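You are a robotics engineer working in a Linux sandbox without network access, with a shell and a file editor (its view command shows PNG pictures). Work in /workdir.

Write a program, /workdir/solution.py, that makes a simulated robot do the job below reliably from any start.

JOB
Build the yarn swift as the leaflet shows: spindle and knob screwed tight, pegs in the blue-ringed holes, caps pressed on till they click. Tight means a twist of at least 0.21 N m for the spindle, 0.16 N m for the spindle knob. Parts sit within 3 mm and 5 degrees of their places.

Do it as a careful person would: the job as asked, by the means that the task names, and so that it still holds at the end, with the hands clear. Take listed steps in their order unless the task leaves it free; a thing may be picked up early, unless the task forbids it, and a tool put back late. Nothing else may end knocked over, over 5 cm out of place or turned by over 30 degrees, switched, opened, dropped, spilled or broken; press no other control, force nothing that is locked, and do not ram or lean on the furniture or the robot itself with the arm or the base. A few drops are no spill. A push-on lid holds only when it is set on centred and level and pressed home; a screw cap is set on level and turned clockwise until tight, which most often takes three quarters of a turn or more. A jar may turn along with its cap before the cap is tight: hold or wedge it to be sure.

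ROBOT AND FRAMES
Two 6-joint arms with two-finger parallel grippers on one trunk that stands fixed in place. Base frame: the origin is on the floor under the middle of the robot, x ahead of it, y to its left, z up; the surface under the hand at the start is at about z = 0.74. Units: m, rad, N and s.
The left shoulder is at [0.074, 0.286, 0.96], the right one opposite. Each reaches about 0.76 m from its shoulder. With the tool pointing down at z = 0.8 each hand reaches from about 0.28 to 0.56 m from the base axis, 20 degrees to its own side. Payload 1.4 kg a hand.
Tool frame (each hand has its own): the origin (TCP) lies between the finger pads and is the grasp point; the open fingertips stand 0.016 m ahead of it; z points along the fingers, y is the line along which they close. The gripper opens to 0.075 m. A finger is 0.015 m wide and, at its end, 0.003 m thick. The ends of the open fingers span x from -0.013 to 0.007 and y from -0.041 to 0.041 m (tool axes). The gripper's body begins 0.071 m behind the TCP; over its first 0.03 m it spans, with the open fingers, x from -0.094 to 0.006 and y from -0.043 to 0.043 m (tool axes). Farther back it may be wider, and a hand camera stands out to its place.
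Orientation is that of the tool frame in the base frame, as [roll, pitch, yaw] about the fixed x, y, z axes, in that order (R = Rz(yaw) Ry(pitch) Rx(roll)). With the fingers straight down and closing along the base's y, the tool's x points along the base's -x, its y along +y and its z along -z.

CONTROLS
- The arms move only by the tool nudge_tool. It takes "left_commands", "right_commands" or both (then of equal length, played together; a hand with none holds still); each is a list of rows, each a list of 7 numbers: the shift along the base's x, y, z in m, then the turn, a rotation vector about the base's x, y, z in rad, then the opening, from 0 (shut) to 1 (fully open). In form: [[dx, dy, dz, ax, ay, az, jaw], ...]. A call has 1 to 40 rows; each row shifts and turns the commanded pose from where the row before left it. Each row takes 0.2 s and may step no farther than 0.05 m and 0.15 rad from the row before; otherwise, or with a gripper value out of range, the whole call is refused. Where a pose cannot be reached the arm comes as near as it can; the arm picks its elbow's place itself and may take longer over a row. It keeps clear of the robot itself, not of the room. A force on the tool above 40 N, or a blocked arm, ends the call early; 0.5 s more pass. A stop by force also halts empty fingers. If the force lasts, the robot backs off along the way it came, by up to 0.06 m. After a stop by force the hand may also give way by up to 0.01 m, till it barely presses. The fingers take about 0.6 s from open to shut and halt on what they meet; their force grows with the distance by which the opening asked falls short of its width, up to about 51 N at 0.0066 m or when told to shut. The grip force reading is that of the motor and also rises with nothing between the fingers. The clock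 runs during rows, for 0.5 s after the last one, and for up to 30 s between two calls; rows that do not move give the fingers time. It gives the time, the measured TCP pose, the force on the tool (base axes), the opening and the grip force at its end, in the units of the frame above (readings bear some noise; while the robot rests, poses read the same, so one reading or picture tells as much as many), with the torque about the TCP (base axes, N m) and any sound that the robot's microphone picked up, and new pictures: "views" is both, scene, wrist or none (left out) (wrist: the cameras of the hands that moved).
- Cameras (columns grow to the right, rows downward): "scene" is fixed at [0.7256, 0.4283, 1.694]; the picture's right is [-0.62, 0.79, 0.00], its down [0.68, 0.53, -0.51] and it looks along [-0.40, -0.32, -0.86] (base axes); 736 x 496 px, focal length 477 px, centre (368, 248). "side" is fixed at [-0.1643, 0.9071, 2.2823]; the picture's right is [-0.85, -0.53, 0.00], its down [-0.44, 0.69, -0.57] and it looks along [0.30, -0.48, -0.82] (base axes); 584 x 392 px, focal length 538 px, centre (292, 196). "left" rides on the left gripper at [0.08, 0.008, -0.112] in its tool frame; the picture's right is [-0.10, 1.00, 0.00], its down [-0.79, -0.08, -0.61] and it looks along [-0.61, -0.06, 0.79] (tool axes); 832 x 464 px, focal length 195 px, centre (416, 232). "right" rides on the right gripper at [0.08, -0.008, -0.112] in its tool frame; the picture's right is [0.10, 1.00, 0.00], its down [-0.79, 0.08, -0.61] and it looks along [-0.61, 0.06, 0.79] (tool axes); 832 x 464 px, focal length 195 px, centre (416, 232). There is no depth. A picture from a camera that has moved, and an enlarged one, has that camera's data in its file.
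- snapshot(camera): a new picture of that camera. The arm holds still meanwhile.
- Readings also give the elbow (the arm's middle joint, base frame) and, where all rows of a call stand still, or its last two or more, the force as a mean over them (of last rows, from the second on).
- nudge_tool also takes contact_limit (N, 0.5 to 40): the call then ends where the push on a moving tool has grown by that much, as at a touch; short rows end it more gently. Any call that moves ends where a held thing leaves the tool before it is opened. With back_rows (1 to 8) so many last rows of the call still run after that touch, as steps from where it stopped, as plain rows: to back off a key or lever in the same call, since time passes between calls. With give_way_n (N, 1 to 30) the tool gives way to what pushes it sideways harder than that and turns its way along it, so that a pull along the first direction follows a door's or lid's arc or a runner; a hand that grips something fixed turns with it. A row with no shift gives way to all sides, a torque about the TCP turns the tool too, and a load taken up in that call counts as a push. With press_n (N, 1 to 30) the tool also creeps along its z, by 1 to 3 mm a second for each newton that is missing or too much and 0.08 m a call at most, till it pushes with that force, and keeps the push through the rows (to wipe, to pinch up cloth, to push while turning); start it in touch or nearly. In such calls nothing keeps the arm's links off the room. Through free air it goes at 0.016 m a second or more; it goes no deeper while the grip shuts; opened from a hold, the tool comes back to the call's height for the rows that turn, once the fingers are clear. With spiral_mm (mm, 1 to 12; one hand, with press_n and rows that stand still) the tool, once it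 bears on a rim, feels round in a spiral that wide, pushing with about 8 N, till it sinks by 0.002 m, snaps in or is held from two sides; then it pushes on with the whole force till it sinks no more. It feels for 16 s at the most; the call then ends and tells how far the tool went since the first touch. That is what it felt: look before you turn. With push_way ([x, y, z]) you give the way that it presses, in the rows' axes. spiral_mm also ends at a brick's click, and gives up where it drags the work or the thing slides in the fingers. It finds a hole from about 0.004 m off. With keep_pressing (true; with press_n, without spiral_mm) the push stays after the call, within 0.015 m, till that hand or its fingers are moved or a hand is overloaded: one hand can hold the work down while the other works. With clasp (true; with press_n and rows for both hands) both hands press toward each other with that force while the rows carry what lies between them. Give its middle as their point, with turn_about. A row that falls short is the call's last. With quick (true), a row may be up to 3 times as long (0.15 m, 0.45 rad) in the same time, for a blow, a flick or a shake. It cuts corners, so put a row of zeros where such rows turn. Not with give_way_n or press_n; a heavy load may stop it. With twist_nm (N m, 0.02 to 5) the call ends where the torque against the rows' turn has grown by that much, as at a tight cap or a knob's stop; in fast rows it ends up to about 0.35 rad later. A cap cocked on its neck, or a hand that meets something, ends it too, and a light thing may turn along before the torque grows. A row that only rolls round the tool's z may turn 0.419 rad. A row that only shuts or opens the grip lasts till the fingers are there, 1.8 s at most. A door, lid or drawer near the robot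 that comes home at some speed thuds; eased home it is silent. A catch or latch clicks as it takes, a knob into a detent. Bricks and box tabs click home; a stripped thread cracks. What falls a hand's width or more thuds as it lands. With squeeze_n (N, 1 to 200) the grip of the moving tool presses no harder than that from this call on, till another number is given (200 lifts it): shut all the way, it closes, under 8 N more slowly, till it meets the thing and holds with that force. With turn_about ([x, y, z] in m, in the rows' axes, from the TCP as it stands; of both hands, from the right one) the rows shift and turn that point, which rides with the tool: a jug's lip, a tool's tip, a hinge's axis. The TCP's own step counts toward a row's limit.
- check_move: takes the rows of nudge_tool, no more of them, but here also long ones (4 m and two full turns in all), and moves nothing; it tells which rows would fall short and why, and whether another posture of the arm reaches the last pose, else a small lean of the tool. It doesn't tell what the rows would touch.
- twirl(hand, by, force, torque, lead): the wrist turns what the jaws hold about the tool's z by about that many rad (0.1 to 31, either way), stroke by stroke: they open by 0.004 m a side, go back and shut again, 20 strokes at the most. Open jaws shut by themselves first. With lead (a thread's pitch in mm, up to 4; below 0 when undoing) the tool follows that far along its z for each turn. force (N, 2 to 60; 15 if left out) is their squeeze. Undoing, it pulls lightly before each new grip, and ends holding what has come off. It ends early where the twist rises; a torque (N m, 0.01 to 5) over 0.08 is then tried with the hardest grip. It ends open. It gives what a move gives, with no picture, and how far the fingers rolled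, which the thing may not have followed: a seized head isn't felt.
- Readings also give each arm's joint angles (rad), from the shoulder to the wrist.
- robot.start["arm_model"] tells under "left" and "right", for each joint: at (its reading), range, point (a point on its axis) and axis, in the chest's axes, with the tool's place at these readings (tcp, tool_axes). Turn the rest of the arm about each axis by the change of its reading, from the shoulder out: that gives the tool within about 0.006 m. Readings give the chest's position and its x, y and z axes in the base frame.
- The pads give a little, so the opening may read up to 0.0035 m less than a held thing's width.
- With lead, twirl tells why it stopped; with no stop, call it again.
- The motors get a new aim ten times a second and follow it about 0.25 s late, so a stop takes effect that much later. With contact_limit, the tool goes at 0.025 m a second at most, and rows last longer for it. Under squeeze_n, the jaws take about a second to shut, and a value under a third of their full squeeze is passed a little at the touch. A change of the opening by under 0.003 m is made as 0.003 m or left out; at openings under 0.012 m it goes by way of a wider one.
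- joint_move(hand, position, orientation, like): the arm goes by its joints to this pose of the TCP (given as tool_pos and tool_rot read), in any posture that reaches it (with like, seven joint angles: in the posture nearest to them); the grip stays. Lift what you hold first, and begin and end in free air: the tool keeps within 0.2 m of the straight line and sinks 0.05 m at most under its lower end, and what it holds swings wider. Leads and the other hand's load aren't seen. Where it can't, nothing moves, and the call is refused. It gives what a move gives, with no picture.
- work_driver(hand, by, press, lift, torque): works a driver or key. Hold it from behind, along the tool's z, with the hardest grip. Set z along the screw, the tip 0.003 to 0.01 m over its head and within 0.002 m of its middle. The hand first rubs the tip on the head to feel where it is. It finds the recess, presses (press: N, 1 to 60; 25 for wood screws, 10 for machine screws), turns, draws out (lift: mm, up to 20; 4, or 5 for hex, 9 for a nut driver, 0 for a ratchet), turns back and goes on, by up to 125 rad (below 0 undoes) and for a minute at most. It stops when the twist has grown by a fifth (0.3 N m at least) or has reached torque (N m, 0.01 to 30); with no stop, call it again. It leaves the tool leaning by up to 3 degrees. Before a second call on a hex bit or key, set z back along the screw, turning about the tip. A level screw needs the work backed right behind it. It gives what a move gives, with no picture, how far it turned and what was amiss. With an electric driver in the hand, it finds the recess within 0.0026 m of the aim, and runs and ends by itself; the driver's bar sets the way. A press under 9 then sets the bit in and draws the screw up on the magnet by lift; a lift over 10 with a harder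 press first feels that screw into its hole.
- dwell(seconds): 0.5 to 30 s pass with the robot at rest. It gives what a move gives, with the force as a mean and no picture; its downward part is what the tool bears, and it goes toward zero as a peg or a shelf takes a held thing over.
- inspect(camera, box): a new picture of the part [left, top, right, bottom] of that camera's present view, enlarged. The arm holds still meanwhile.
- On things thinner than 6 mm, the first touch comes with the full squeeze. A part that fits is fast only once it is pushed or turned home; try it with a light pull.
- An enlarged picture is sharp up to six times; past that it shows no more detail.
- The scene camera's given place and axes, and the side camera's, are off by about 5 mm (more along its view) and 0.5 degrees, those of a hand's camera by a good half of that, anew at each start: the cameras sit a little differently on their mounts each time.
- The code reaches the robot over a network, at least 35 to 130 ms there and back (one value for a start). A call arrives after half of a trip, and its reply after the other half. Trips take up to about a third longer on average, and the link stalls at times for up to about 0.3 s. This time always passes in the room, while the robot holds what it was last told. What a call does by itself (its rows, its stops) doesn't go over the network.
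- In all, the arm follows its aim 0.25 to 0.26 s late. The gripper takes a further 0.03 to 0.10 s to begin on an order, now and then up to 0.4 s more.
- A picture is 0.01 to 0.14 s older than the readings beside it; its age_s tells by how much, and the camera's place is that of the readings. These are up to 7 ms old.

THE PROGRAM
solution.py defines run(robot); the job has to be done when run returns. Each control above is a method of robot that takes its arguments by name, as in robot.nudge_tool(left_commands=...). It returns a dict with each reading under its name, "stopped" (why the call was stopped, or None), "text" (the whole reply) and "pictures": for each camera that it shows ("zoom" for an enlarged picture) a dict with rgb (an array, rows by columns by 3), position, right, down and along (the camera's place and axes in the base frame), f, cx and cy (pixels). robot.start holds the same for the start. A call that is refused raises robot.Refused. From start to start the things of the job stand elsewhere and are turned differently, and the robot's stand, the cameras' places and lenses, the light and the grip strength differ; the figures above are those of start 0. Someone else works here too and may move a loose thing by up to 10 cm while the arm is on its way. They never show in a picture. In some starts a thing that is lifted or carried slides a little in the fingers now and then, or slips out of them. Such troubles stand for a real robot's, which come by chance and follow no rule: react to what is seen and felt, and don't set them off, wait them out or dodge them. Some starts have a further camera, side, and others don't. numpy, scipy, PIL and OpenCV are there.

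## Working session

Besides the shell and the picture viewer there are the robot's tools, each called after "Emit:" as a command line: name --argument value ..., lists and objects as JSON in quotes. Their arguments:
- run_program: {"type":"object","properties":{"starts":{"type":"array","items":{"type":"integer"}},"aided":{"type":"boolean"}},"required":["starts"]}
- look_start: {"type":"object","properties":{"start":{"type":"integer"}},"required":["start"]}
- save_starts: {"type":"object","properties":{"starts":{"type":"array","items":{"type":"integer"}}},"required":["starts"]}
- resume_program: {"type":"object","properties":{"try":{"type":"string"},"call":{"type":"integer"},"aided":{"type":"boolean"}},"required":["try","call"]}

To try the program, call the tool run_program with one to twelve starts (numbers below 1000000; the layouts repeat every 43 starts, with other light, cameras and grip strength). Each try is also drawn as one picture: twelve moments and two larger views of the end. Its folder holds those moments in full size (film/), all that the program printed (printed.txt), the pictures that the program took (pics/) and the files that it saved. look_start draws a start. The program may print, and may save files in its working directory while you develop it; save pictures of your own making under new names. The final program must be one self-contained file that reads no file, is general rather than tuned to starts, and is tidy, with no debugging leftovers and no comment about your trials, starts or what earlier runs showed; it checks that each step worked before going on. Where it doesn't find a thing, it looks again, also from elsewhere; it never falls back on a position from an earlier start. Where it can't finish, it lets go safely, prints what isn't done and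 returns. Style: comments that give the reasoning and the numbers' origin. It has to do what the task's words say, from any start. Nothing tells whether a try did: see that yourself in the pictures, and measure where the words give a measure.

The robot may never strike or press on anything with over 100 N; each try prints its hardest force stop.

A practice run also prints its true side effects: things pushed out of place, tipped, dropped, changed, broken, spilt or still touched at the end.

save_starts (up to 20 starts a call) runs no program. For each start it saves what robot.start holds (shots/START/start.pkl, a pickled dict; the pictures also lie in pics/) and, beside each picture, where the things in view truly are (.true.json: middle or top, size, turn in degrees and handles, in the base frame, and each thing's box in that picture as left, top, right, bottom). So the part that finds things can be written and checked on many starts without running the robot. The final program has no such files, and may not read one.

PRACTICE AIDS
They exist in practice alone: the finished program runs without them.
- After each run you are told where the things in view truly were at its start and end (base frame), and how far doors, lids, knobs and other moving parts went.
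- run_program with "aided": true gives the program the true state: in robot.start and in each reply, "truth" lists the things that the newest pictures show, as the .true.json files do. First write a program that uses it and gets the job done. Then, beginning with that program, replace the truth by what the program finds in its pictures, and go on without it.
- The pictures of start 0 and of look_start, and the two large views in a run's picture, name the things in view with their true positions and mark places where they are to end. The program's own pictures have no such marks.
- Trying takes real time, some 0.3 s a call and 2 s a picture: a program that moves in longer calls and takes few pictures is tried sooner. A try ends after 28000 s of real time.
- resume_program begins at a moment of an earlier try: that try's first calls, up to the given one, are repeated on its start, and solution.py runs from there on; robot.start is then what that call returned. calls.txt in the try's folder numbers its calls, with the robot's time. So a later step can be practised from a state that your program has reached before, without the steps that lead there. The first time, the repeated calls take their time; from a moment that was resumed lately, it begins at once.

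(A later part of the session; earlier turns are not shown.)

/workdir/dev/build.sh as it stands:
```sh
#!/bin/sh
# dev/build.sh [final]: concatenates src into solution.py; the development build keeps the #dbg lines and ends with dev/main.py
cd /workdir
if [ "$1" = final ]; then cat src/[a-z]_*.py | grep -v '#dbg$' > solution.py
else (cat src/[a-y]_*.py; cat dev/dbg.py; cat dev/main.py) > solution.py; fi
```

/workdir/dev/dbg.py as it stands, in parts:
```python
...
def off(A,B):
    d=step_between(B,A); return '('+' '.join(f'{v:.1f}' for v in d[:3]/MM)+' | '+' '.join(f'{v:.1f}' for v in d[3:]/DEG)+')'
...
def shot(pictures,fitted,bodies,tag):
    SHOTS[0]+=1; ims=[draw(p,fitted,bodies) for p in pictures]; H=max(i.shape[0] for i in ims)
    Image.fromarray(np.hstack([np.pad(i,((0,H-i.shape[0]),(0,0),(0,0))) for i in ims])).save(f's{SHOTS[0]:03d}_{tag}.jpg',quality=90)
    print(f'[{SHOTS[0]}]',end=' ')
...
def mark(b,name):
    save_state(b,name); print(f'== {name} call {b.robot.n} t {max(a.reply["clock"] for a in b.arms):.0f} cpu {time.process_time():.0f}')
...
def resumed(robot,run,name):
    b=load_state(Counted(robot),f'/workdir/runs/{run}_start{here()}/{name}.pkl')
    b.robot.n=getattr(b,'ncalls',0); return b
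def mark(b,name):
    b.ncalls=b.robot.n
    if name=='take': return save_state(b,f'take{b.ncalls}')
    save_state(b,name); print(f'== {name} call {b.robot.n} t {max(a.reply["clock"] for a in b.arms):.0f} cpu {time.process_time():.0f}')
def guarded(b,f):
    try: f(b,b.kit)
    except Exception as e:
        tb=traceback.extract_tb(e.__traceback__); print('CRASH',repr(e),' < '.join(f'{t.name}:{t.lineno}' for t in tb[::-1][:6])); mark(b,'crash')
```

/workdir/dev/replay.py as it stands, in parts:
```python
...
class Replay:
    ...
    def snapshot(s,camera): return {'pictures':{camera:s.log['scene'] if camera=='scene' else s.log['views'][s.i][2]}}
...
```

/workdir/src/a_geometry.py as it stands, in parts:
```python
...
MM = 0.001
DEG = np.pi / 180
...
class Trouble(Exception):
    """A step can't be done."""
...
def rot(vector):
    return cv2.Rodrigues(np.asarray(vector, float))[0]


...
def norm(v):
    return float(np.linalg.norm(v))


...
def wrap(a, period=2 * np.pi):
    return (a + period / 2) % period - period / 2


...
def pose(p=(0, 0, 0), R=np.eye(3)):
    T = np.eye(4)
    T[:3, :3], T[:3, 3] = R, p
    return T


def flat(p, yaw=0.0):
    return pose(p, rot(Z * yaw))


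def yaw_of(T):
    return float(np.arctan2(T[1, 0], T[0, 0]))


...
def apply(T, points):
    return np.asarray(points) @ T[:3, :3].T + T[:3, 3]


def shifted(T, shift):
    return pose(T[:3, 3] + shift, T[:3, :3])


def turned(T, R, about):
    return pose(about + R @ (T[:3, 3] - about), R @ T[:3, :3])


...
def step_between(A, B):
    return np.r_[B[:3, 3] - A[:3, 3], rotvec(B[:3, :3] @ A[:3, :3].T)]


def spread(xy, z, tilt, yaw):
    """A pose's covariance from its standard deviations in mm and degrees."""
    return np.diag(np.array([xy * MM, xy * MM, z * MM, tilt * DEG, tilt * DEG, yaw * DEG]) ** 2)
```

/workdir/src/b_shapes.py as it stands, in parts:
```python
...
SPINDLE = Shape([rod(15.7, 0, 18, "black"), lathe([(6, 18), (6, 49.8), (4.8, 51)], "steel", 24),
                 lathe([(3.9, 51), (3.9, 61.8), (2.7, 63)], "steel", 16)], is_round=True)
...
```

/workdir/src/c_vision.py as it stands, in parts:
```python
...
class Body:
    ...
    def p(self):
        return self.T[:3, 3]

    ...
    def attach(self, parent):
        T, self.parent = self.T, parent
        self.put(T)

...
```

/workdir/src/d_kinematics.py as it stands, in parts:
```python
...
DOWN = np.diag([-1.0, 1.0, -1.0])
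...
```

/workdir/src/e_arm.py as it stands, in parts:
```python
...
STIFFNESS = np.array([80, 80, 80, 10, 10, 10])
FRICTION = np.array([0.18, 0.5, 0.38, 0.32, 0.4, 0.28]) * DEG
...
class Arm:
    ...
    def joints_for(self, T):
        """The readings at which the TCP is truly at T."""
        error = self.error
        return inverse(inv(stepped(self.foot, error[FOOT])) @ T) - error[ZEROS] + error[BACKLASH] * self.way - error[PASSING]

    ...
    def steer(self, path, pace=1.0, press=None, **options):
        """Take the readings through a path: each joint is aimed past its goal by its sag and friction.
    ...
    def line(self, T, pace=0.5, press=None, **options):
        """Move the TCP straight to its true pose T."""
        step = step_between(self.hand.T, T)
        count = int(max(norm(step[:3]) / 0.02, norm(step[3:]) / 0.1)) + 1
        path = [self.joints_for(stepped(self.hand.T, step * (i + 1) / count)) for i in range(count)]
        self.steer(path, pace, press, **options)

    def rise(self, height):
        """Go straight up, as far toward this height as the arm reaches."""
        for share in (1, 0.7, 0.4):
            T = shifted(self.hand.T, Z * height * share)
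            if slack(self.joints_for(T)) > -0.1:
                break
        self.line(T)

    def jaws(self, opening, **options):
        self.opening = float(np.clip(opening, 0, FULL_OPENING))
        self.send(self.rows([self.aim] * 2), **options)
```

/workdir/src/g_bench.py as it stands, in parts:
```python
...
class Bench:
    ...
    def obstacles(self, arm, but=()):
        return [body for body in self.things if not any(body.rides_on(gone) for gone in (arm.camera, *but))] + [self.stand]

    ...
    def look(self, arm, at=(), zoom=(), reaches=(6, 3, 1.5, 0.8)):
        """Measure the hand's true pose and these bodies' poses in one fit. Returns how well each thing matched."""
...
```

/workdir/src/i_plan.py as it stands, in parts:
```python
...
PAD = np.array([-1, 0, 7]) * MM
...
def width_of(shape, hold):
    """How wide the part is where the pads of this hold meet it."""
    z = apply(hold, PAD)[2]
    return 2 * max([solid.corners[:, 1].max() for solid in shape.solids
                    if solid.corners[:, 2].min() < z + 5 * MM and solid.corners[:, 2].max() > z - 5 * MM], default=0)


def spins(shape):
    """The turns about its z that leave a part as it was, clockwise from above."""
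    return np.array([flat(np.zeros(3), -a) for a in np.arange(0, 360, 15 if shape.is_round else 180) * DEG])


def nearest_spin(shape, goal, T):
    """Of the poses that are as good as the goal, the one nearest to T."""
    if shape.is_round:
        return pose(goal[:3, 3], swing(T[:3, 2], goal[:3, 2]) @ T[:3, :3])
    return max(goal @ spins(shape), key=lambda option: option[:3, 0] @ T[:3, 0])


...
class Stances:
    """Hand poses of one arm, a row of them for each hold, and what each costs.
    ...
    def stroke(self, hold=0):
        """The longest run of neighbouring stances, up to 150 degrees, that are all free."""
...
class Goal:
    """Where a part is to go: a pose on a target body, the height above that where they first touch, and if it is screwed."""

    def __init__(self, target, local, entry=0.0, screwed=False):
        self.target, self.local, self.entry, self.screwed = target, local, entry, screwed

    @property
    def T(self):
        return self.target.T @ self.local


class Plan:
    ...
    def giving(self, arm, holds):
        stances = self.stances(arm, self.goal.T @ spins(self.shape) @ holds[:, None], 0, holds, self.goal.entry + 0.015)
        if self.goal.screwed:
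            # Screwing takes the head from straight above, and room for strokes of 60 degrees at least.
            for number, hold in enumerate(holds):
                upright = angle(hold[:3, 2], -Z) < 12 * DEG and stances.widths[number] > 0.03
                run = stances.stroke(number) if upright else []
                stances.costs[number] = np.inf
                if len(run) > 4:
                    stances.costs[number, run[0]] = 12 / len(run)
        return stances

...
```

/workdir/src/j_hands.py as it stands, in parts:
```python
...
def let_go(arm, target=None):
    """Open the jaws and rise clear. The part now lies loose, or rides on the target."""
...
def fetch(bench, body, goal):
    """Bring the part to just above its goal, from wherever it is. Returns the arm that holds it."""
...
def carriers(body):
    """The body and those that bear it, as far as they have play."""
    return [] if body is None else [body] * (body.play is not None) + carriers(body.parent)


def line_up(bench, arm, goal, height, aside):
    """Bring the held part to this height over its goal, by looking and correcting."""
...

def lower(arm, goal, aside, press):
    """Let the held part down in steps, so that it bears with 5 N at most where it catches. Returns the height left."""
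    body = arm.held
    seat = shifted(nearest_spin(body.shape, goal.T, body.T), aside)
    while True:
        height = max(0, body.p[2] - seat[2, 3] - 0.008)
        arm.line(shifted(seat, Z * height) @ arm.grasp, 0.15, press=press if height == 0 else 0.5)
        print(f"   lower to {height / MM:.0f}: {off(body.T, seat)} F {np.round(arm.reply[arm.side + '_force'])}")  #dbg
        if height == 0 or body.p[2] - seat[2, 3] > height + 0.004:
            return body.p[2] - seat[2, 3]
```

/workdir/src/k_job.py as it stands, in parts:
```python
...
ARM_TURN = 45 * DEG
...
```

```bash
cd /workdir; cat > dev/main.py <<'E'
def twist(arm):
    return float(np.array(arm.reply[arm.side+'_ft_torque'])[2])
def tru(b,cam='right'):
    r=b.robot.snapshot(camera=cam); T={t['name']:t for t in r.get('truth',[])}
    s,f=T['spindle'],T['pale swift foot']
    return f"sp z {s['foot_top_z'][0]} yaw {s['yaw']} foot {f['centre'][:2]} {f['yaw']}"
def go(b,k):
    arm=b.right; body=k.spindle; goal=Goal(k.pale_foot,pose([0,0,.024]),.014,True)
    hold=pose(Z*.012,DOWN)@pose(-PAD); height=.007
    def stances():
        return Stances(arm,(shifted(goal.T,Z*height)@spins(SPINDLE)@hold)[None],0,[.031],b.obstacles(arm,[body]),.01,(.006,))
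    arm.jaws(.043)
    for n in range(22):
        st=stances(); run_=st.stroke()
        poses=st.poses[0,run_]
        arm.steer([arm.joints_for(poses[0])] if n==0 else [arm.joints_for(T) for T in poses[::-1]])
        body.play=spread(.3,1.5,.3,1)
        if n%3==0:
            m=b.look(arm,[k.pale_foot,body],[goal.T[:3,3]]); height=body.p[2]-goal.T[2,3]
            print(f'h {height/MM:.2f} foot',k.pale_foot.p[:2]*1000,round(yaw_of(k.pale_foot.T)/DEG,1),'hand',off(arm.hand.T,poses[0]),tru(b))
        arm.jaws(0); w=arm.width
        arm.steer([arm.joints_for(poses[0])],.3,press=10)
        arm.steer([arm.joints_for(shifted(T,-Z*i*.00005)) for i,T in enumerate(poses)],.8,press=10,twist_nm=.3)
        done=wrap(yaw_of(poses[0])-yaw_of(arm.hand.T)-np.pi/2)+np.pi/2
        print(f'{n} w {w/MM:.1f} turned {done/DEG:.0f} lag {(arm.aim-arm.q)[5]/DEG:.2f} twist {twist(arm):.2f} F',arm.reply['right_force'],'t',arm.reply['clock'])
        height-=done/2/np.pi*.00125
        if arm.reply['stopped']: mark(b,'seat'); break
        arm.steer([arm.q],.5,press=0)
        arm.jaws(.043)
    print(tru(b))
def run(robot):
    b=resumed(robot,'017','seat')
    guarded(b,go)
E
dev/build.sh
```

```text
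(no output)
```

Emit:
resume_program --try "017_start14" --call 147 --aided true

```text
start 14: the program ran to its end; ended at 255 s after 15 calls; force stops 0; side effects: sw spindle is still touched; picture: runs/019_start14/film.png
truly, at the start (base frame, m): pale swift foot middle [0.415, -0.06, 0.759], turned -90.0 degrees; dark swift foot middle [0.42, 0.275, 0.768], turned 0.0 degrees; nylon bush middle [0.266, -0.376, 0.754], turned -106.0 degrees; pale swift arm middle [0.445, 0.368, 0.766], turned -178.0 degrees; dark swift arm middle [0.42, 0.203, 0.766], turned 0.0 degrees; skein peg middle [0.49, -0.32, 0.808], turned -90.0 degrees; skein peg middle [0.49, -0.37, 0.808], turned -90.0 degrees; skein peg middle [0.49, -0.42, 0.808], turned -90.0 degrees; skein peg middle [0.49, -0.47, 0.808], turned -90.0 degrees; spindle middle [0.341, -0.555, 0.752], turned -124.0 degrees; spindle knob middle [0.246, -0.457, 0.759], turned -159.0 degrees; peg cap middle [0.42, -0.325, 0.758], turned -90.0 degrees; peg cap middle [0.42, -0.39, 0.758], turned -90.0 degrees; peg cap middle [0.48, -0.542, 0.75], turned -78.0 degrees; peg cap middle [0.366, -0.392, 0.758], turned -43.0 degrees; peg rack middle [0.38, -0.395, 0.752], turned -90.0 degrees
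truly, at the end (base frame, m): pale swift foot middle [0.371, -0.034, 0.759], turned -94.0 degrees; dark swift foot middle [0.371, -0.034, 0.752], turned -3.0 degrees; nylon bush middle [0.266, -0.376, 0.754], turned -106.0 degrees; pale swift arm middle [0.445, 0.368, 0.766], turned -178.0 degrees; dark swift arm middle [0.42, 0.203, 0.766], turned 0.0 degrees; skein peg middle [0.49, -0.32, 0.808], turned -90.0 degrees; skein peg middle [0.49, -0.37, 0.808], turned -90.0 degrees; skein peg middle [0.49, -0.42, 0.808], turned -90.0 degrees; skein peg middle [0.49, -0.47, 0.808], turned -90.0 degrees; spindle middle [0.371, -0.034, 0.801], turned -91.0 degrees; spindle knob middle [0.246, -0.457, 0.759], turned -159.0 degrees; peg cap middle [0.42, -0.325, 0.758], turned -90.0 degrees; peg cap middle [0.42, -0.39, 0.758], turned -90.0 degrees; peg cap middle [0.48, -0.542, 0.75], turned -78.0 degrees; peg cap middle [0.366, -0.392, 0.758], turned -43.0 degrees; bar rest middle [0.42, 0.275, 0.748], turned -90.0 degrees
h 6.60 foot [368.62 -26.83] 86.1 hand (0.6 -2.8 -3.5 | -0.4 0.2 -0.0) sp z 0.771 yaw -174.0 foot [0.371, -0.033] -95.0
0 w 30.8 turned 149 lag 0.16 twist 0.01 F [-1.4, -1.6, 6.3] t 235.3
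   ! nudge_tool 161 stopped in row 28 (right hand): the torque grew by the amount asked; the commanded pose is now the measured one stopped in row 28 (right hand): the torque grew by the amount asked; the commanded pose is now the measured one
1 w 30.4 turned 130 lag 0.00 twist 0.00 F [-1.3, -0.7, 0.1] t 255.1
== seat call 161 t 255 cpu 2
sp z 0.77 yaw -91.0 foot [0.371, -0.034] -94.0
```

```bash
cd /workdir; cat > dev/main.py <<'E'
def twist(arm):
    return float(np.array(arm.reply[arm.side+'_ft_torque'])[2])
def tru(b,cam='right'):
    r=b.robot.snapshot(camera=cam); T={t['name']:t for t in r.get('truth',[])}
    s,f=T['spindle'],T['pale swift foot']
    return f"sp z {s['foot_top_z'][0]} yaw {s['yaw']} foot {f['centre'][:2]} {f['yaw']}"
def go(b,k):
    arm=b.right; body=k.spindle; goal=Goal(k.pale_foot,pose([0,0,.024]),.014,True)
    hold=pose(Z*.012,DOWN)@pose(-PAD); height=.006
    def stances():
        return Stances(arm,(shifted(goal.T,Z*height)@spins(SPINDLE)@hold)[None],0,[.031],b.obstacles(arm,[body]),.01,(.006,))
    arm.jaws(.043)
    for n in range(16):
        st=stances(); run_=st.stroke()
        poses=st.poses[0,run_]
        arm.steer([arm.joints_for(T) for T in poses[::-1]])
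        body.play=spread(.3,1.5,.3,1)
        if n%3==0:
            m=b.look(arm,[k.pale_foot,body],[goal.T[:3,3]]); height=body.p[2]-goal.T[2,3]
            print(f'h {height/MM:.2f} foot',k.pale_foot.p[:2]*1000,round(yaw_of(k.pale_foot.T)/DEG,1),'hand',off(arm.hand.T,poses[0]),tru(b))
        arm.jaws(0); w=arm.width
        arm.steer([arm.joints_for(poses[0])],.3,press=10)
        out=[]
        for i in range(1,len(poses)):
            arm.steer([arm.joints_for(shifted(poses[i],-Z*i*.00005))],.8,press=10)
            out.append(f'{(arm.aim-arm.q)[5]/DEG:.1f}/{twist(arm)*100:.0f}')
            if (arm.aim-arm.q)[5]>2*DEG: break
        done=wrap(yaw_of(poses[0])-yaw_of(arm.hand.T)-np.pi/2)+np.pi/2
        print(f'{n} w {w/MM:.1f} turned {done/DEG:.0f}',' '.join(out))
        height-=done/2/np.pi*.00125
        if (arm.aim-arm.q)[5]>2*DEG: mark(b,'seat'); break
        arm.steer([arm.q],.5,press=0)
        arm.jaws(.043)
    print(tru(b))
def run(robot):
    b=resumed(robot,'019','seat')
    guarded(b,go)
E
dev/build.sh
```

```text
(no output)
```

Emit:
resume_program --try "019_start14" --call 161 --aided true

```text
start 14: the program ran to its end; ended at 537 s after 189 calls; force stops 0; side effects: sw spindle is still touched; picture: runs/020_start14/film.png
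truly, at the start (base frame, m): pale swift foot middle [0.415, -0.06, 0.759], turned -90.0 degrees; dark swift foot middle [0.42, 0.275, 0.768], turned 0.0 degrees; nylon bush middle [0.266, -0.376, 0.754], turned -106.0 degrees; pale swift arm middle [0.445, 0.368, 0.766], turned -178.0 degrees; dark swift arm middle [0.42, 0.203, 0.766], turned 0.0 degrees; skein peg middle [0.49, -0.32, 0.808], turned -90.0 degrees; skein peg middle [0.49, -0.37, 0.808], turned -90.0 degrees; skein peg middle [0.49, -0.42, 0.808], turned -90.0 degrees; skein peg middle [0.49, -0.47, 0.808], turned -90.0 degrees; spindle middle [0.341, -0.555, 0.752], turned -124.0 degrees; spindle knob middle [0.246, -0.457, 0.759], turned -159.0 degrees; peg cap middle [0.42, -0.325, 0.758], turned -90.0 degrees; peg cap middle [0.42, -0.39, 0.758], turned -90.0 degrees; peg cap middle [0.48, -0.542, 0.75], turned -78.0 degrees; peg cap middle [0.366, -0.392, 0.758], turned -43.0 degrees; peg rack middle [0.38, -0.395, 0.752], turned -90.0 degrees
truly, at the end (base frame, m): pale swift foot middle [0.371, -0.035, 0.759], turned -93.0 degrees; dark swift foot middle [0.372, -0.035, 0.752], turned -3.0 degrees; nylon bush middle [0.266, -0.376, 0.754], turned -106.0 degrees; pale swift arm middle [0.445, 0.368, 0.766], turned -178.0 degrees; dark swift arm middle [0.42, 0.203, 0.766], turned 0.0 degrees; skein peg middle [0.49, -0.32, 0.808], turned -90.0 degrees; skein peg middle [0.49, -0.37, 0.808], turned -90.0 degrees; skein peg middle [0.49, -0.42, 0.808], turned -90.0 degrees; skein peg middle [0.49, -0.47, 0.808], turned -90.0 degrees; spindle middle [0.371, -0.035, 0.795], turned -31.0 degrees; spindle knob middle [0.246, -0.457, 0.759], turned -159.0 degrees; peg cap middle [0.42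, -0.325, 0.758], turned -90.0 degrees; peg cap middle [0.42, -0.39, 0.758], turned -90.0 degrees; peg cap middle [0.48, -0.542, 0.75], turned -78.0 degrees; peg cap middle [0.366, -0.392, 0.758], turned -43.0 degrees; bar rest middle [0.42, 0.275, 0.748], turned -90.0 degrees
h 5.86 foot [368.42 -27.2 ] 86.5 hand (0.8 -1.7 -3.8 | 0.2 0.2 -0.3) sp z 0.77 yaw -91.0 foot [0.371, -0.034] -94.0
0 w 30.9 turned 150 0.5/6 0.7/8 0.4/7 0.5/7 0.5/7 0.6/5 0.5/5 0.6/7 0.8/6 0.6/5
1 w 30.9 turned 150 0.6/9 0.5/4 0.6/8 0.3/5 0.5/9 0.4/7 0.7/13 0.7/5 0.7/7 0.7/5
2 w 30.9 turned 150 0.5/7 0.4/9 0.4/8 0.4/9 0.5/8 0.3/8 0.2/7 0.4/11 0.5/10 0.5/6
h 4.34 foot [368.5 -27.2] 86.4 hand (0.6 -0.1 0.5 | 0.1 -0.1 -0.5) sp z 0.768 yaw -179.0 foot [0.371, -0.034] -94.0
3 w 30.9 turned 150 0.7/10 0.7/6 0.7/8 0.7/2 0.7/8 0.8/3 0.6/10 0.6/4 0.3/9 0.3/8
4 w 30.8 turned 149 0.5/11 0.8/9 0.5/8 0.7/6 0.6/5 0.6/7 0.8/6 0.8/3 0.4/9 1.0/5
5 w 30.7 turned 149 0.8/5 0.6/8 0.9/11 0.8/3 0.8/9 0.4/8 0.7/8 0.8/8 0.8/10 0.9/7
h 2.66 foot [368.94 -27.8 ] 86.6 hand (0.0 -0.9 0.2 | -0.1 0.0 -0.2) sp z 0.767 yaw 95.0 foot [0.371, -0.035] -93.0
6 w 30.6 turned 149 0.8/6 0.7/11 0.8/8 0.9/3 0.6/6 0.8/8 0.6/9 0.9/5 0.7/5 0.8/5
7 w 30.6 turned 149 0.8/7 0.6/4 0.6/11 0.8/5 0.6/6 0.6/9 0.7/6 0.7/5 0.9/5 0.8/10
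8 w 30.4 turned 150 0.7/12 0.8/5 0.7/7 0.4/6 0.7/9 0.7/3 0.6/7 0.8/7 0.7/10 0.7/2
h 1.24 foot [368.88 -28.02] 86.8 hand (-0.3 -0.2 0.7 | -0.2 -0.1 0.2) sp z 0.765 yaw 10.0 foot [0.371, -0.035] -93.0
9 w 30.3 turned 149 0.6/5 0.8/6 0.6/2 0.4/5 0.4/6 0.8/6 0.6/10 0.7/10 0.4/6 1.0/3
10 w 30.2 turned 150 0.6/10 0.4/5 0.6/10 0.9/8 0.6/8 0.6/5 0.6/5 0.6/-1 0.9/5 0.4/5
11 w 30.2 turned 102 0.6/10 0.7/10 0.9/14 0.7/11 1.2/9 1.3/15 2.9/37
== seat call 349 t 537 cpu 7
sp z 0.764 yaw -31.0 foot [0.371, -0.035] -93.0
```

```bash
cd /workdir
cat > dev/main.py <<'E'
def twist(arm):
    return float(np.array(arm.reply[arm.side+'_ft_torque'])[2])
def tru(b,cam='right'):
    r=b.robot.snapshot(camera=cam); T={t['name']:t for t in r.get('truth',[])}
    s,f=T['spindle'],T['pale swift foot']
    return f"sp z {s['foot_top_z'][0]} yaw {s['yaw']} foot {f['centre'][:2]} {f['yaw']}"
def go(b,k):
    arm=b.right; body=k.spindle
    H=arm.hand.T; c=apply(H,PAD); print(arm.q/DEG)
    for i in range(1,16):
        T=turned(H,rot(-Z*i*4*DEG),c)
        arm.steer([arm.joints_for(T)],.3,press=20)
        print(f'{i*4} turned {wrap(yaw_of(H)-yaw_of(arm.hand.T))/DEG:.1f} lag {(arm.aim-arm.q)[5]/DEG:.2f} tw {twist(arm):.2f} F',arm.reply['right_force'],f'w {arm.width/MM:.1f}',tru(b))
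def run(robot):
    b=resumed(robot,'020','seat')
    guarded(b,go)
E
dev/build.sh
```

```text
(no output)
```

Emit:
resume_program --try "020_start14" --call 349 --aided true

```text
start 14: the program ran to its end; ended at 553 s after 30 calls; force stops 0; side effects: sw spindle is still touched; picture: runs/021_start14/film.png
truly, at the start (base frame, m): pale swift foot middle [0.415, -0.06, 0.759], turned -90.0 degrees; dark swift foot middle [0.42, 0.275, 0.768], turned 0.0 degrees; nylon bush middle [0.266, -0.376, 0.754], turned -106.0 degrees; pale swift arm middle [0.445, 0.368, 0.766], turned -178.0 degrees; dark swift arm middle [0.42, 0.203, 0.766], turned 0.0 degrees; skein peg middle [0.49, -0.32, 0.808], turned -90.0 degrees; skein peg middle [0.49, -0.37, 0.808], turned -90.0 degrees; skein peg middle [0.49, -0.42, 0.808], turned -90.0 degrees; skein peg middle [0.49, -0.47, 0.808], turned -90.0 degrees; spindle middle [0.341, -0.555, 0.752], turned -124.0 degrees; spindle knob middle [0.246, -0.457, 0.759], turned -159.0 degrees; peg cap middle [0.42, -0.325, 0.758], turned -90.0 degrees; peg cap middle [0.42, -0.39, 0.758], turned -90.0 degrees; peg cap middle [0.48, -0.542, 0.75], turned -78.0 degrees; peg cap middle [0.366, -0.392, 0.758], turned -43.0 degrees; peg rack middle [0.38, -0.395, 0.752], turned -90.0 degrees
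truly, at the end (base frame, m): pale swift foot middle [0.368, -0.031, 0.759], turned -108.0 degrees; dark swift foot middle [0.368, -0.031, 0.752], turned -17.0 degrees; nylon bush middle [0.266, -0.376, 0.754], turned -106.0 degrees; pale swift arm middle [0.445, 0.368, 0.766], turned -178.0 degrees; dark swift arm middle [0.42, 0.203, 0.766], turned 0.0 degrees; skein peg middle [0.49, -0.32, 0.808], turned -90.0 degrees; skein peg middle [0.49, -0.37, 0.808], turned -90.0 degrees; skein peg middle [0.49, -0.42, 0.808], turned -90.0 degrees; skein peg middle [0.49, -0.47, 0.808], turned -90.0 degrees; spindle middle [0.368, -0.031, 0.795], turned -60.0 degrees; spindle knob middle [0.246, -0.457, 0.759], turned -159.0 degrees; peg cap middle [0.42, -0.325, 0.758], turned -90.0 degrees; peg cap middle [0.42, -0.39, 0.758], turned -90.0 degrees; peg cap middle [0.48, -0.542, 0.75], turned -78.0 degrees; peg cap middle [0.366, -0.392, 0.758], turned -43.0 degrees; bar rest middle [0.42, 0.275, 0.748], turned -90.0 degrees
[37.8  49.46 79.31 51.3  -0.13 25.91]
4 turned 0.6 lag 3.28 tw 0.44 F [0.1, -0.4, 16.5] w 30.2 sp z 0.764 yaw -32.0 foot [0.371, -0.035] -93.0
8 turned 3.9 lag 3.95 tw 0.53 F [-1.8, -1.9, 16.2] w 30.3 sp z 0.764 yaw -34.0 foot [0.371, -0.035] -93.0
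12 turned 7.2 lag 4.63 tw 0.65 F [-0.8, -1.1, 15.7] w 30.3 sp z 0.764 yaw -36.0 foot [0.371, -0.035] -93.0
16 turned 10.7 lag 5.11 tw 0.85 F [2.5, 2.4, 18.5] w 30.3 sp z 0.764 yaw -39.0 foot [0.371, -0.035] -94.0
20 turned 14.1 lag 5.72 tw 0.86 F [2.5, 0.4, 16.5] w 30.3 sp z 0.764 yaw -41.0 foot [0.371, -0.035] -94.0
24 turned 20.1 lag 3.64 tw 0.56 F [-1.5, -0.3, 17.4] w 30.3 sp z 0.764 yaw -47.0 foot [0.369, -0.033] -99.0
28 turned 23.9 lag 3.76 tw 0.45 F [-1.2, -0.5, 16.2] w 30.3 sp z 0.764 yaw -51.0 foot [0.369, -0.032] -102.0
32 turned 25.5 lag 5.95 tw 0.87 F [1.8, 1.6, 17.8] w 30.3 sp z 0.764 yaw -52.0 foot [0.369, -0.032] -103.0
36 turned 30.1 lag 5.37 tw 0.81 F [-1.1, 0.0, 15.8] w 30.3 sp z 0.764 yaw -56.0 foot [0.368, -0.032] -106.0
40 turned 33.3 lag 6.17 tw 0.93 F [1.6, 1.1, 15.7] w 30.6 sp z 0.764 yaw -57.0 foot [0.368, -0.032] -106.0
44 turned 38.0 lag 5.51 tw 0.83 F [0.8, 0.6, 15.9] w 30.8 sp z 0.764 yaw -59.0 foot [0.368, -0.031] -107.0
48 turned 42.8 lag 4.63 tw 0.67 F [1.3, 2.0, 16.3] w 30.9 sp z 0.764 yaw -59.0 foot [0.368, -0.031] -107.0
52 turned 47.5 lag 4.20 tw 0.58 F [0.4, 1.0, 16.0] w 30.9 sp z 0.764 yaw -59.0 foot [0.368, -0.031] -107.0
56 turned 52.4 lag 3.39 tw 0.46 F [-0.7, -1.0, 15.2] w 30.7 sp z 0.764 yaw -59.0 foot [0.368, -0.031] -107.0
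60 turned 56.7 lag 3.19 tw 0.39 F [0.0, 0.9, 16.4] w 30.3 sp z 0.764 yaw -60.0 foot [0.368, -0.031] -108.0
```

```bash
cd /workdir
python - <<'E'
def sub(f,a,b):
    s=open(f).read(); assert s.count(a)==1,(f,a,s.count(a)); open(f,'w').write(s.replace(a,b))
sub('src/i_plan.py','''    """Where a part is to go: a pose on a target body, the height above that where they first touch, and if it is screwed."""

    def __init__(self, target, local, entry=0.0, screwed=False):
        self.target, self.local, self.entry, self.screwed = target, local, entry, screwed
''','''    """Where a part is to go: a pose on a target body, and the play that it has there.

    They first touch at the height entry above that; a thread or a snap holds the part up at the height
    catch. A screw is to be tightened to twist (N m).
    """

    def __init__(self, target, local, entry=0.0, catch=0.0, twist=0.0, play=None):
        self.target, self.local, self.entry, self.catch, self.twist, self.play = target, local, entry, catch, twist, play
''')
sub('src/i_plan.py','if self.goal.screwed:','if self.goal.twist:')
s=open('src/j_hands.py').read()
i=s.index('def lower(')
s=s[:i]+'''def lower(arm, goal, aside):
    """Let the held part down in steps, so that it bears with 5 N at most where it catches. Returns the height left."""
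    body = arm.held
    seat = shifted(nearest_spin(body.shape, goal.T, body.T), aside + Z * goal.catch)
    while True:
        height = max(0, body.p[2] - seat[2, 3] - 0.008)
        arm.line(shifted(seat, Z * height) @ arm.grasp, 0.15, press=3 if height == 0 else 0.5)
        print(f"   lower to {height / MM:.0f}: {off(body.T, seat)} F {np.round(arm.reply[arm.side + '_force'])}")  #dbg
        if height == 0 or body.p[2] - seat[2, 3] > height + 0.004:
            return body.p[2] - seat[2, 3]


def insert(bench, arm, goal):
    """Put the held part on its goal. Where it lands on a rim, lift it and try again, ever farther to the side."""
    for attempt in range(10):
        aside = rot(Z * 2.4 * attempt)[0] * 0.6 * MM * np.sqrt(max(0, attempt - 1))
        line_up(bench, arm, goal, goal.entry + 0.004, aside)
        if lower(arm, goal, aside) < 2.5 * MM:
            return True
        arm.line(shifted(arm.hand.T, Z * (goal.T[2, 3] + goal.entry + 0.004 - arm.held.p[2])), 0.3)
    return False


# Both threads are M8.
PITCH = 1.25 * MM


def twist_of(arm):
    """The twist on a screw: the lesser of what the roll joint's spring tells, less its friction, and the reading."""
    return min((arm.aim - arm.q - FRICTION)[5] * STIFFNESS[5], arm.reply[arm.side + "_ft_torque"][2])


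def screw(bench, arm, goal):
    """Turn the part down its thread, stroke by stroke, till it is tight.

    The hand bears down with 12 N all the while. That gives the feet some 0.5 N m of hold on the mat: enough
    to tighten against, and they would slip before a thread came to harm.
    """
    body = arm.held
    hold = pose(Z * (12 if body.shape is SPINDLE else 17) * MM, DOWN) @ pose(-PAD)
    width = width_of(body.shape, hold)
    body.attach(goal.target)
    arm.held = None
    arm.jaws(width + 0.012)
    for number in range(30):
        body.play = spread(0.3, 1.5, 0.3, 1)
        bench.look(arm, carriers(body), [body.middle])
        height = body.p[2] - goal.T[2, 3]
        stances = Stances(arm, (shifted(goal.T, Z * height) @ spins(body.shape) @ hold)[None], 0, [width],
                          bench.obstacles(arm, [body]), 0.01, (0.006,))
        stroke = stances.poses[0, stances.stroke()]
        now = np.argmax(stroke[:, :3, 0] @ arm.hand.T[:3, 0])
        arm.steer([arm.joints_for(T) for T in stroke[now::-1]])
        print(f"stroke {number} h {height / MM:.1f} hand {off(arm.hand.T, stroke[0])} yaw {yaw_of(goal.T) / DEG:.0f}", end=" ")  #dbg
        arm.jaws(0)
        arm.steer([arm.q], press=12)
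        path = [arm.joints_for(shifted(T, -Z * PITCH * i / 24)) for i, T in enumerate(stroke)]
        # Far from the seat a stroke is one move. Near it, the twist is read every 15 degrees, then every 3.
        if height > 2 * MM:
            arm.steer(path[1:], 0.8, press=12)
        else:
            steps, done = np.vstack([np.linspace(a, b, 5, endpoint=False) for a, b in zip(path, path[1:])]), 0
            while done + 5 < len(steps) and twist_of(arm) < goal.twist:
                done += 5 if twist_of(arm) < 0.12 else 1
                arm.steer([steps[done]], 0.8, press=12)
                print(f"{twist_of(arm) * 100:.0f}", end=" ")  #dbg
        tight = twist_of(arm) >= goal.twist
        print(f"twist {twist_of(arm):.2f}")  #dbg
        arm.steer([arm.q], press=0)
        arm.jaws(width + 0.012)
        if tight:
            return True
    return False


def seated(bench, arm, body, goal):
    """Look whether the part that was let go sits in its place: 3 mm and 5 degrees are allowed."""
    body.play = spread(1.5, 3, 2, 2)
    share = bench.look(arm, carriers(body), [body.middle])[body][0]
    seat = nearest_spin(body.shape, goal.T, body.T)
    miss = step_between(seat, body.T)
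    print(f"seated? {body.name} {share:.2f} {off(body.T, seat)}")  #dbg
    shot(bench.pictures, bench.things, bench.things, "done")  #dbg
    if share < 0.5 or norm(miss[:3]) > 2.5 * MM or norm(miss[3:]) > 4.5 * DEG:
        return False
    body.play = goal.play
    if goal.play is None:
        body.put(seat)
    return True
'''
open('src/j_hands.py','w').write(s)
E
cat > dev/main.py <<'E'
def goals(k):
    return [(k.dark_foot,Goal(k.pale_foot,flat([0,0,0],np.pi/2),.026)),
      (k.spindle,Goal(k.pale_foot,pose([0,0,.024]),.014,.0075,.35)),
      (k.bush,Goal(k.pale_foot,pose([0,0,.042]),.045)),
      (k.pale_arm,Goal(k.pale_foot,flat([0,0,.054],ARM_TURN),.033,play=spread(.3,.3,.3,3))),
      (k.dark_arm,Goal(k.pale_arm,flat([0,0,0],np.pi/2),.033)),
      (k.knob,Goal(k.pale_foot,pose([0,0,.075]),.012,.006,.3))]
def put(b,body,goal):
    arm=fetch(b,body,goal); mark(b,body.name.replace(' ','')+'_hover')
    if not insert(b,arm,goal): raise Trouble('insert')
    mark(b,body.name.replace(' ','')+'_on')
    if goal.twist: print('tight',screw(b,arm,goal)); arm.rise(.06)
    else: let_go(arm,goal.target)
    print(seated(b,arm,body,goal)); mark(b,body.name.replace(' ','')+'_done')
def go(b,k):
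    arm=b.right; G=goals(k)
    arm.steer([arm.q],press=0); arm.jaws(.043); arm.rise(.06); seated(b,arm,*G[1])
    for body,goal in G[2:]: put(b,body,goal)
def run(robot):
    b=resumed(robot,'020','seat')
    guarded(b,go)
E
dev/build.sh
```

```text
(no output)
```

Emit:
resume_program --try "020_start14" --call 349

```text
start 14: the program ran to its end; ended at 978 s after 311 calls; force stops 0; side effects: none; picture: runs/022_start14/film.png
truly, at the start (base frame, m): pale swift foot middle [0.415, -0.06, 0.759], turned -90.0 degrees; dark swift foot middle [0.42, 0.275, 0.768], turned 0.0 degrees; nylon bush middle [0.266, -0.376, 0.754], turned -106.0 degrees; pale swift arm middle [0.445, 0.368, 0.766], turned -178.0 degrees; dark swift arm middle [0.42, 0.203, 0.766], turned 0.0 degrees; skein peg middle [0.49, -0.32, 0.808], turned -90.0 degrees; skein peg middle [0.49, -0.37, 0.808], turned -90.0 degrees; skein peg middle [0.49, -0.42, 0.808], turned -90.0 degrees; skein peg middle [0.49, -0.47, 0.808], turned -90.0 degrees; spindle middle [0.341, -0.555, 0.752], turned -124.0 degrees; spindle knob middle [0.246, -0.457, 0.759], turned -159.0 degrees; peg cap middle [0.42, -0.325, 0.758], turned -90.0 degrees; peg cap middle [0.42, -0.39, 0.758], turned -90.0 degrees; peg cap middle [0.48, -0.542, 0.75], turned -78.0 degrees; peg cap middle [0.366, -0.392, 0.758], turned -43.0 degrees; peg rack middle [0.38, -0.395, 0.752], turned -90.0 degrees
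truly, at the end (base frame, m): pale swift foot middle [0.366, -0.038, 0.759], turned -93.0 degrees; dark swift foot middle [0.367, -0.037, 0.752], turned -3.0 degrees; nylon bush middle [0.366, -0.038, 0.788], turned -46.0 degrees; pale swift arm middle [0.366, -0.038, 0.804], turned 132.0 degrees; dark swift arm middle [0.366, -0.038, 0.804], turned -138.0 degrees; skein peg middle [0.49, -0.32, 0.808], turned -90.0 degrees; skein peg middle [0.49, -0.37, 0.808], turned -90.0 degrees; skein peg middle [0.49, -0.42, 0.808], turned -90.0 degrees; skein peg middle [0.49, -0.47, 0.808], turned -90.0 degrees; spindle middle [0.366, -0.038, 0.795], turned -31.0 degrees; spindle knob middle [0.366, -0.038, 0.826], turned 10.0 degrees; peg cap middle [0.42, -0.325, 0.758], turned -90.0 degrees; peg cap middle [0.42, -0.39, 0.758], turned -90.0 degrees; peg cap middle [0.48, -0.542, 0.75], turned -78.0 degrees; peg cap middle [0.366, -0.392, 0.758], turned -43.0 degrees; bar rest middle [0.42, 0.275, 0.748], turned -90.0 degrees
lower to 6: (-0.1 -0.6 7.5 | -0.3 -0.2 -0.1) F [ 1. -1. -1.]
   lower to 0: (-0.4 -0.2 -1.8 | -0.4 -0.0 -0.0) F [-1.  2.  2.]
== darkarm_on call 442 t 632 cpu 15
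seated? dark arm 0.73 (0.1 0.1 0.4 | 0.9 -0.3 -0.2)
[21] True
== darkarm_done call 446 t 635 cpu 16
plan knob 4.5 stops 0 [('r', 0, 17, 0, 0.4), ('r', 0, 17, 0, 1.1)]
examine knob 0.83 (0.0 -0.6 1.0 | 0.1 0.2 0.1) tilt 0
[22] examine knob 0.79 (-0.2 0.2 -0.2 | 0.0 -0.0 0.0) tilt 0
[23] at grip (0.7 0.5 0.0 | 0.1 0.1 0.2) width 34.3
in hand (0.9 -0.3 1.3 | 1.5 0.0 0.0) knob 0.94/145
[24] plan knob 1.1 stops 0 [('r', 0, 10, -165, 1.1)]
== knob_hover call 460 t 658 cpu 18
in hand (0.8 -0.2 -0.0 | 0.8 0.0 0.0) knob 0.86/135 pale foot 1.00/102
[25]    miss (-2.2 0.9 14.1 | -1.2 0.4 0.0)
in hand (0.9 0.2 0.2 | 0.0 -0.0 0.0) knob 0.82/145 pale foot 1.00/99
[26]    miss (-3.1 1.7 -1.3 | -0.3 0.4 0.0)
in hand (1.0 0.1 0.2 | -0.1 -0.0 -0.0) knob 0.85/145 pale foot 0.98/97
[27]    miss (-0.0 -0.3 -1.1 | 0.0 0.2 0.0)
   lower to 1: (0.4 0.0 2.1 | 0.1 -0.1 -0.2) F [-3. -3.  2.]
   lower to 0: (-0.5 0.7 -0.8 | 0.1 0.0 0.1) F [-1. -1.  4.]
== knob_on call 470 t 664 cpu 20
stroke 0 h 5.3 hand (-1.6 -2.8 -3.3 | -0.5 0.3 -0.1) yaw 87 twist 0.04
stroke 1 h 6.5 hand (1.5 -1.4 -1.5 | -0.4 0.1 -0.2) yaw 87 twist 0.02
stroke 2 h 6.1 hand (1.5 -0.1 -0.2 | 0.3 0.2 -0.5) yaw 87 twist -0.00
stroke 3 h 5.6 hand (0.4 -0.3 -0.1 | 0.0 0.4 -0.2) yaw 87 twist 0.03
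stroke 4 h 4.9 hand (0.6 -0.3 -0.1 | 0.0 0.4 -0.4) yaw 87 twist -0.01
stroke 5 h 4.2 hand (0.1 0.5 0.4 | 0.0 0.2 0.2) yaw 87 twist -0.04
stroke 6 h 3.5 hand (0.2 -0.1 0.8 | 0.2 0.1 -0.3) yaw 87 twist -0.03
stroke 7 h 2.7 hand (0.0 -0.0 1.3 | 0.1 0.4 -0.2) yaw 87 twist -0.05
stroke 8 h 1.8 hand (0.8 -0.5 1.2 | 0.0 0.2 0.0) yaw 87 7 3 4 7 6 7 -0 3 -2 twist -0.02
stroke 9 h 1.1 hand (0.1 0.6 2.6 | 0.3 0.2 -0.1) yaw 87 4 8 5 7 9 3 4 4 -2 twist -0.02
stroke 10 h 0.4 hand (0.4 -0.7 2.3 | -0.1 0.2 -0.2) yaw 87 6 5 8 6 5 4 2 4 -2 twist -0.02
stroke 11 h -0.2 hand (-1.3 -0.6 2.1 | 0.1 -0.1 0.3) yaw 87 4 7 7 6 7 5 5 2 -2 twist -0.02
stroke 12 h -0.8 hand (-0.2 -1.0 2.9 | 0.0 0.0 0.2) yaw 87 9 9 7 6 5 2 1 1 -1 twist -0.01
stroke 13 h -1.3 hand (-1.0 -0.9 1.8 | 0.1 -0.2 0.1) yaw 87 4 10 8 5 7 4 6 4 3 twist 0.03
stroke 14 h -1.9 hand (-0.1 -0.7 2.2 | -0.1 0.1 0.3) yaw 87 7 3 8 4 9 6 3 2 5 twist 0.05
stroke 15 h -2.6 hand (-1.1 -0.7 2.8 | 0.1 -0.0 0.4) yaw 87 24 24 30 twist 0.30
tight True
seated? knob 0.77 (1.0 0.7 -2.6 | -0.8 0.3 -0.0)
[28] False
== knob_done call 660 t 978 cpu 36
```

```bash
cd /workdir; head -62 runs/022_start14/printed.txt | cut -c1-150
```

```text
seated? spindle 0.73 (0.1 -0.1 -0.6 | -0.1 0.3 0.0)
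[1] plan bush 4.6 stops 0 [('r', 0, 10, 0, 1.2), ('r', 0, 10, 0, 0.4)]
examine bush 0.96 (-0.1 -0.2 0.5 | 0.2 -0.4 -0.0) tilt 0
[2] examine bush 0.97 (-0.3 0.2 -0.1 | -0.0 0.0 0.0) tilt 0
[3] at grip (0.5 1.4 1.2 | 0.0 0.2 0.4) width 42.8
in hand (0.8 -0.4 0.1 | 0.3 0.0 0.0) bush 0.98/296
[4] plan bush 0.4 stops 0 [('r', 0, 0, -165, 0.4)]
== bush_hover call 367 t 558 cpu 4
in hand (0.8 0.0 0.1 | 0.0 -0.0 -0.0) bush 0.94/299 pale foot 0.95/233
[5]    miss (-1.2 1.5 11.8 | -0.0 0.3 0.0)
in hand (0.8 0.1 -0.0 | 0.1 -0.1 -0.0) bush 0.93/299 pale foot 0.94/225
[6]    miss (0.5 0.1 1.8 | -0.5 -0.2 -0.0)
   lower to 43: (-0.8 0.1 42.0 | -0.5 0.3 -0.1) F [1. 1. 1.]
   lower to 34: (-0.7 0.6 33.8 | -0.1 0.1 -0.1) F [-2. -2.  0.]
   lower to 26: (-1.1 -0.3 26.0 | -0.1 0.1 -0.0) F [-0.  0.  1.]
   lower to 18: (-0.3 0.1 18.5 | -0.2 0.2 -0.1) F [2. 1. 1.]
   lower to 10: (-0.2 0.1 11.1 | -0.1 0.1 -0.1) F [-0.  0.  1.]
   lower to 3: (-0.1 0.1 4.5 | -0.1 0.1 -0.1) F [-0.  0.  2.]
   lower to 0: (-0.4 -0.1 0.9 | -0.1 0.1 -0.1) F [-2. -1.  4.]
== bush_on call 379 t 567 cpu 6
seated? bush 0.95 (-0.4 -0.4 1.0 | -0.6 -0.0 -0.0)
[7] True
== bush_done call 383 t 570 cpu 6
plan pale arm 3.7 stops 0 [('l', 33, 12, -15, 0.3), ('l', 33, 12, -15, 0.4)]
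examine pale arm 0.86 (0.4 -0.9 -0.3 | -3.0 -0.5 0.1) tilt 0
[8] examine pale arm 0.88 (-0.0 0.0 -0.2 | -0.2 0.0 -0.1) tilt 0
[9] at grip (0.4 0.5 0.7 | 0.2 -0.1 0.2) width 35.7
in hand (0.3 -0.5 0.9 | -0.1 -0.0 0.1) pale arm 0.83/282
[10] plan pale arm 0.4 stops 0 [('l', 33, 12, -45, 0.4)]
== palearm_hover call 396 t 590 cpu 8
in hand (0.3 -0.0 -0.2 | 0.3 0.1 0.5) pale arm 0.83/259 pale foot 0.86/173
[11]    miss (2.0 2.8 11.1 | 0.7 -0.4 0.3)
in hand (0.3 -0.0 -0.1 | 0.0 0.1 0.4) pale arm 0.84/256 pale foot 0.99/182
[12]    miss (0.5 1.2 -0.5 | 0.1 -0.2 0.3)
   lower to 29: (0.2 1.1 27.9 | -0.1 -0.1 0.1) F [ 3. -1.  0.]
   lower to 20: (0.0 0.8 20.2 | -0.1 -0.1 0.1) F [-1.  2. -0.]
   lower to 12: (-0.1 0.5 12.5 | -0.4 -0.1 0.0) F [ 1. -2.  0.]
   lower to 5: (-0.7 0.6 3.1 | 0.1 0.1 0.4) F [-2.  4. -2.]
   lower to 0: (-0.3 -0.1 0.1 | -0.2 -0.1 0.1) F [-0. -0.  5.]
== palearm_on call 408 t 599 cpu 10
seated? pale arm 0.85 (-0.2 0.5 1.2 | -0.2 0.2 0.1)
[13] True
== palearm_done call 412 t 602 cpu 10
plan dark arm 4.1 stops 0 [('l', 33, 11, 0, 0.4), ('l', 33, 11, 0, 0.8)]
examine dark arm 0.80 (0.7 -0.9 0.2 | -0.1 0.3 0.0) tilt 0
[14] examine dark arm 0.82 (-0.8 0.3 -0.5 | 0.0 -0.1 -0.1) tilt 0
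[15] at grip (-0.1 1.7 -0.5 | 0.0 -0.0 0.1) width 35.7
in hand (-0.1 -0.2 0.6 | 0.3 0.2 -0.3) dark arm 0.83/181
[16] plan dark arm 0.8 stops 0 [('l', 33, 12, -45, 0.8)]
== darkarm_hover call 425 t 620 cpu 12
in hand (-0.2 0.1 -0.5 | 0.0 0.1 -0.1) dark arm 0.84/143 pale arm 0.78/381 pale foot 0.99/149
[17]    miss (-0.2 -2.2 9.0 | -0.3 0.7 -0.4)
in hand (0.0 0.0 -0.2 | 0.1 0.0 -0.1) dark arm 0.83/149 pale arm 0.80/375 pale foot 0.99/142
[18]    miss (-0.7 1.8 -4.5 | 0.4 0.3 0.0)
in hand (0.0 -0.0 -0.1 | 0.0 0.0 -0.1) dark arm 0.85/149 pale arm 0.81/376 pale foot 0.99/142
[19]    miss (-0.7 1.8 -3.2 | 0.5 0.4 0.0)
in hand (0.0 -0.1 0.3 | -0.1 0.1 -0.1) dark arm 0.85/148 pale arm 0.82/376 pale foot 0.99/147
[20]    miss (0.8 -0.7 -2.8 | -0.1 0.1 0.0)
   lower to 27: (-0.3 -0.3 28.0 | -0.1 -0.0 -0.1) F [ 0. -0.  1.]
   lower to 20: (-0.3 -0.4 20.8 | -0.3 -0.1 -0.1) F [ 2. -3. -1.]
   lower to 13: (0.1 -0.3 13.5 | -0.3 -0.1 -0.0) F [-2.  4. -1.]
   lower to 6: (-0.1 -0.6 7.5 | -0.3 -0.2 -0.1) F [ 1. -1. -1.]
```

View /workdir/runs/022_start14/s028_done.jpg

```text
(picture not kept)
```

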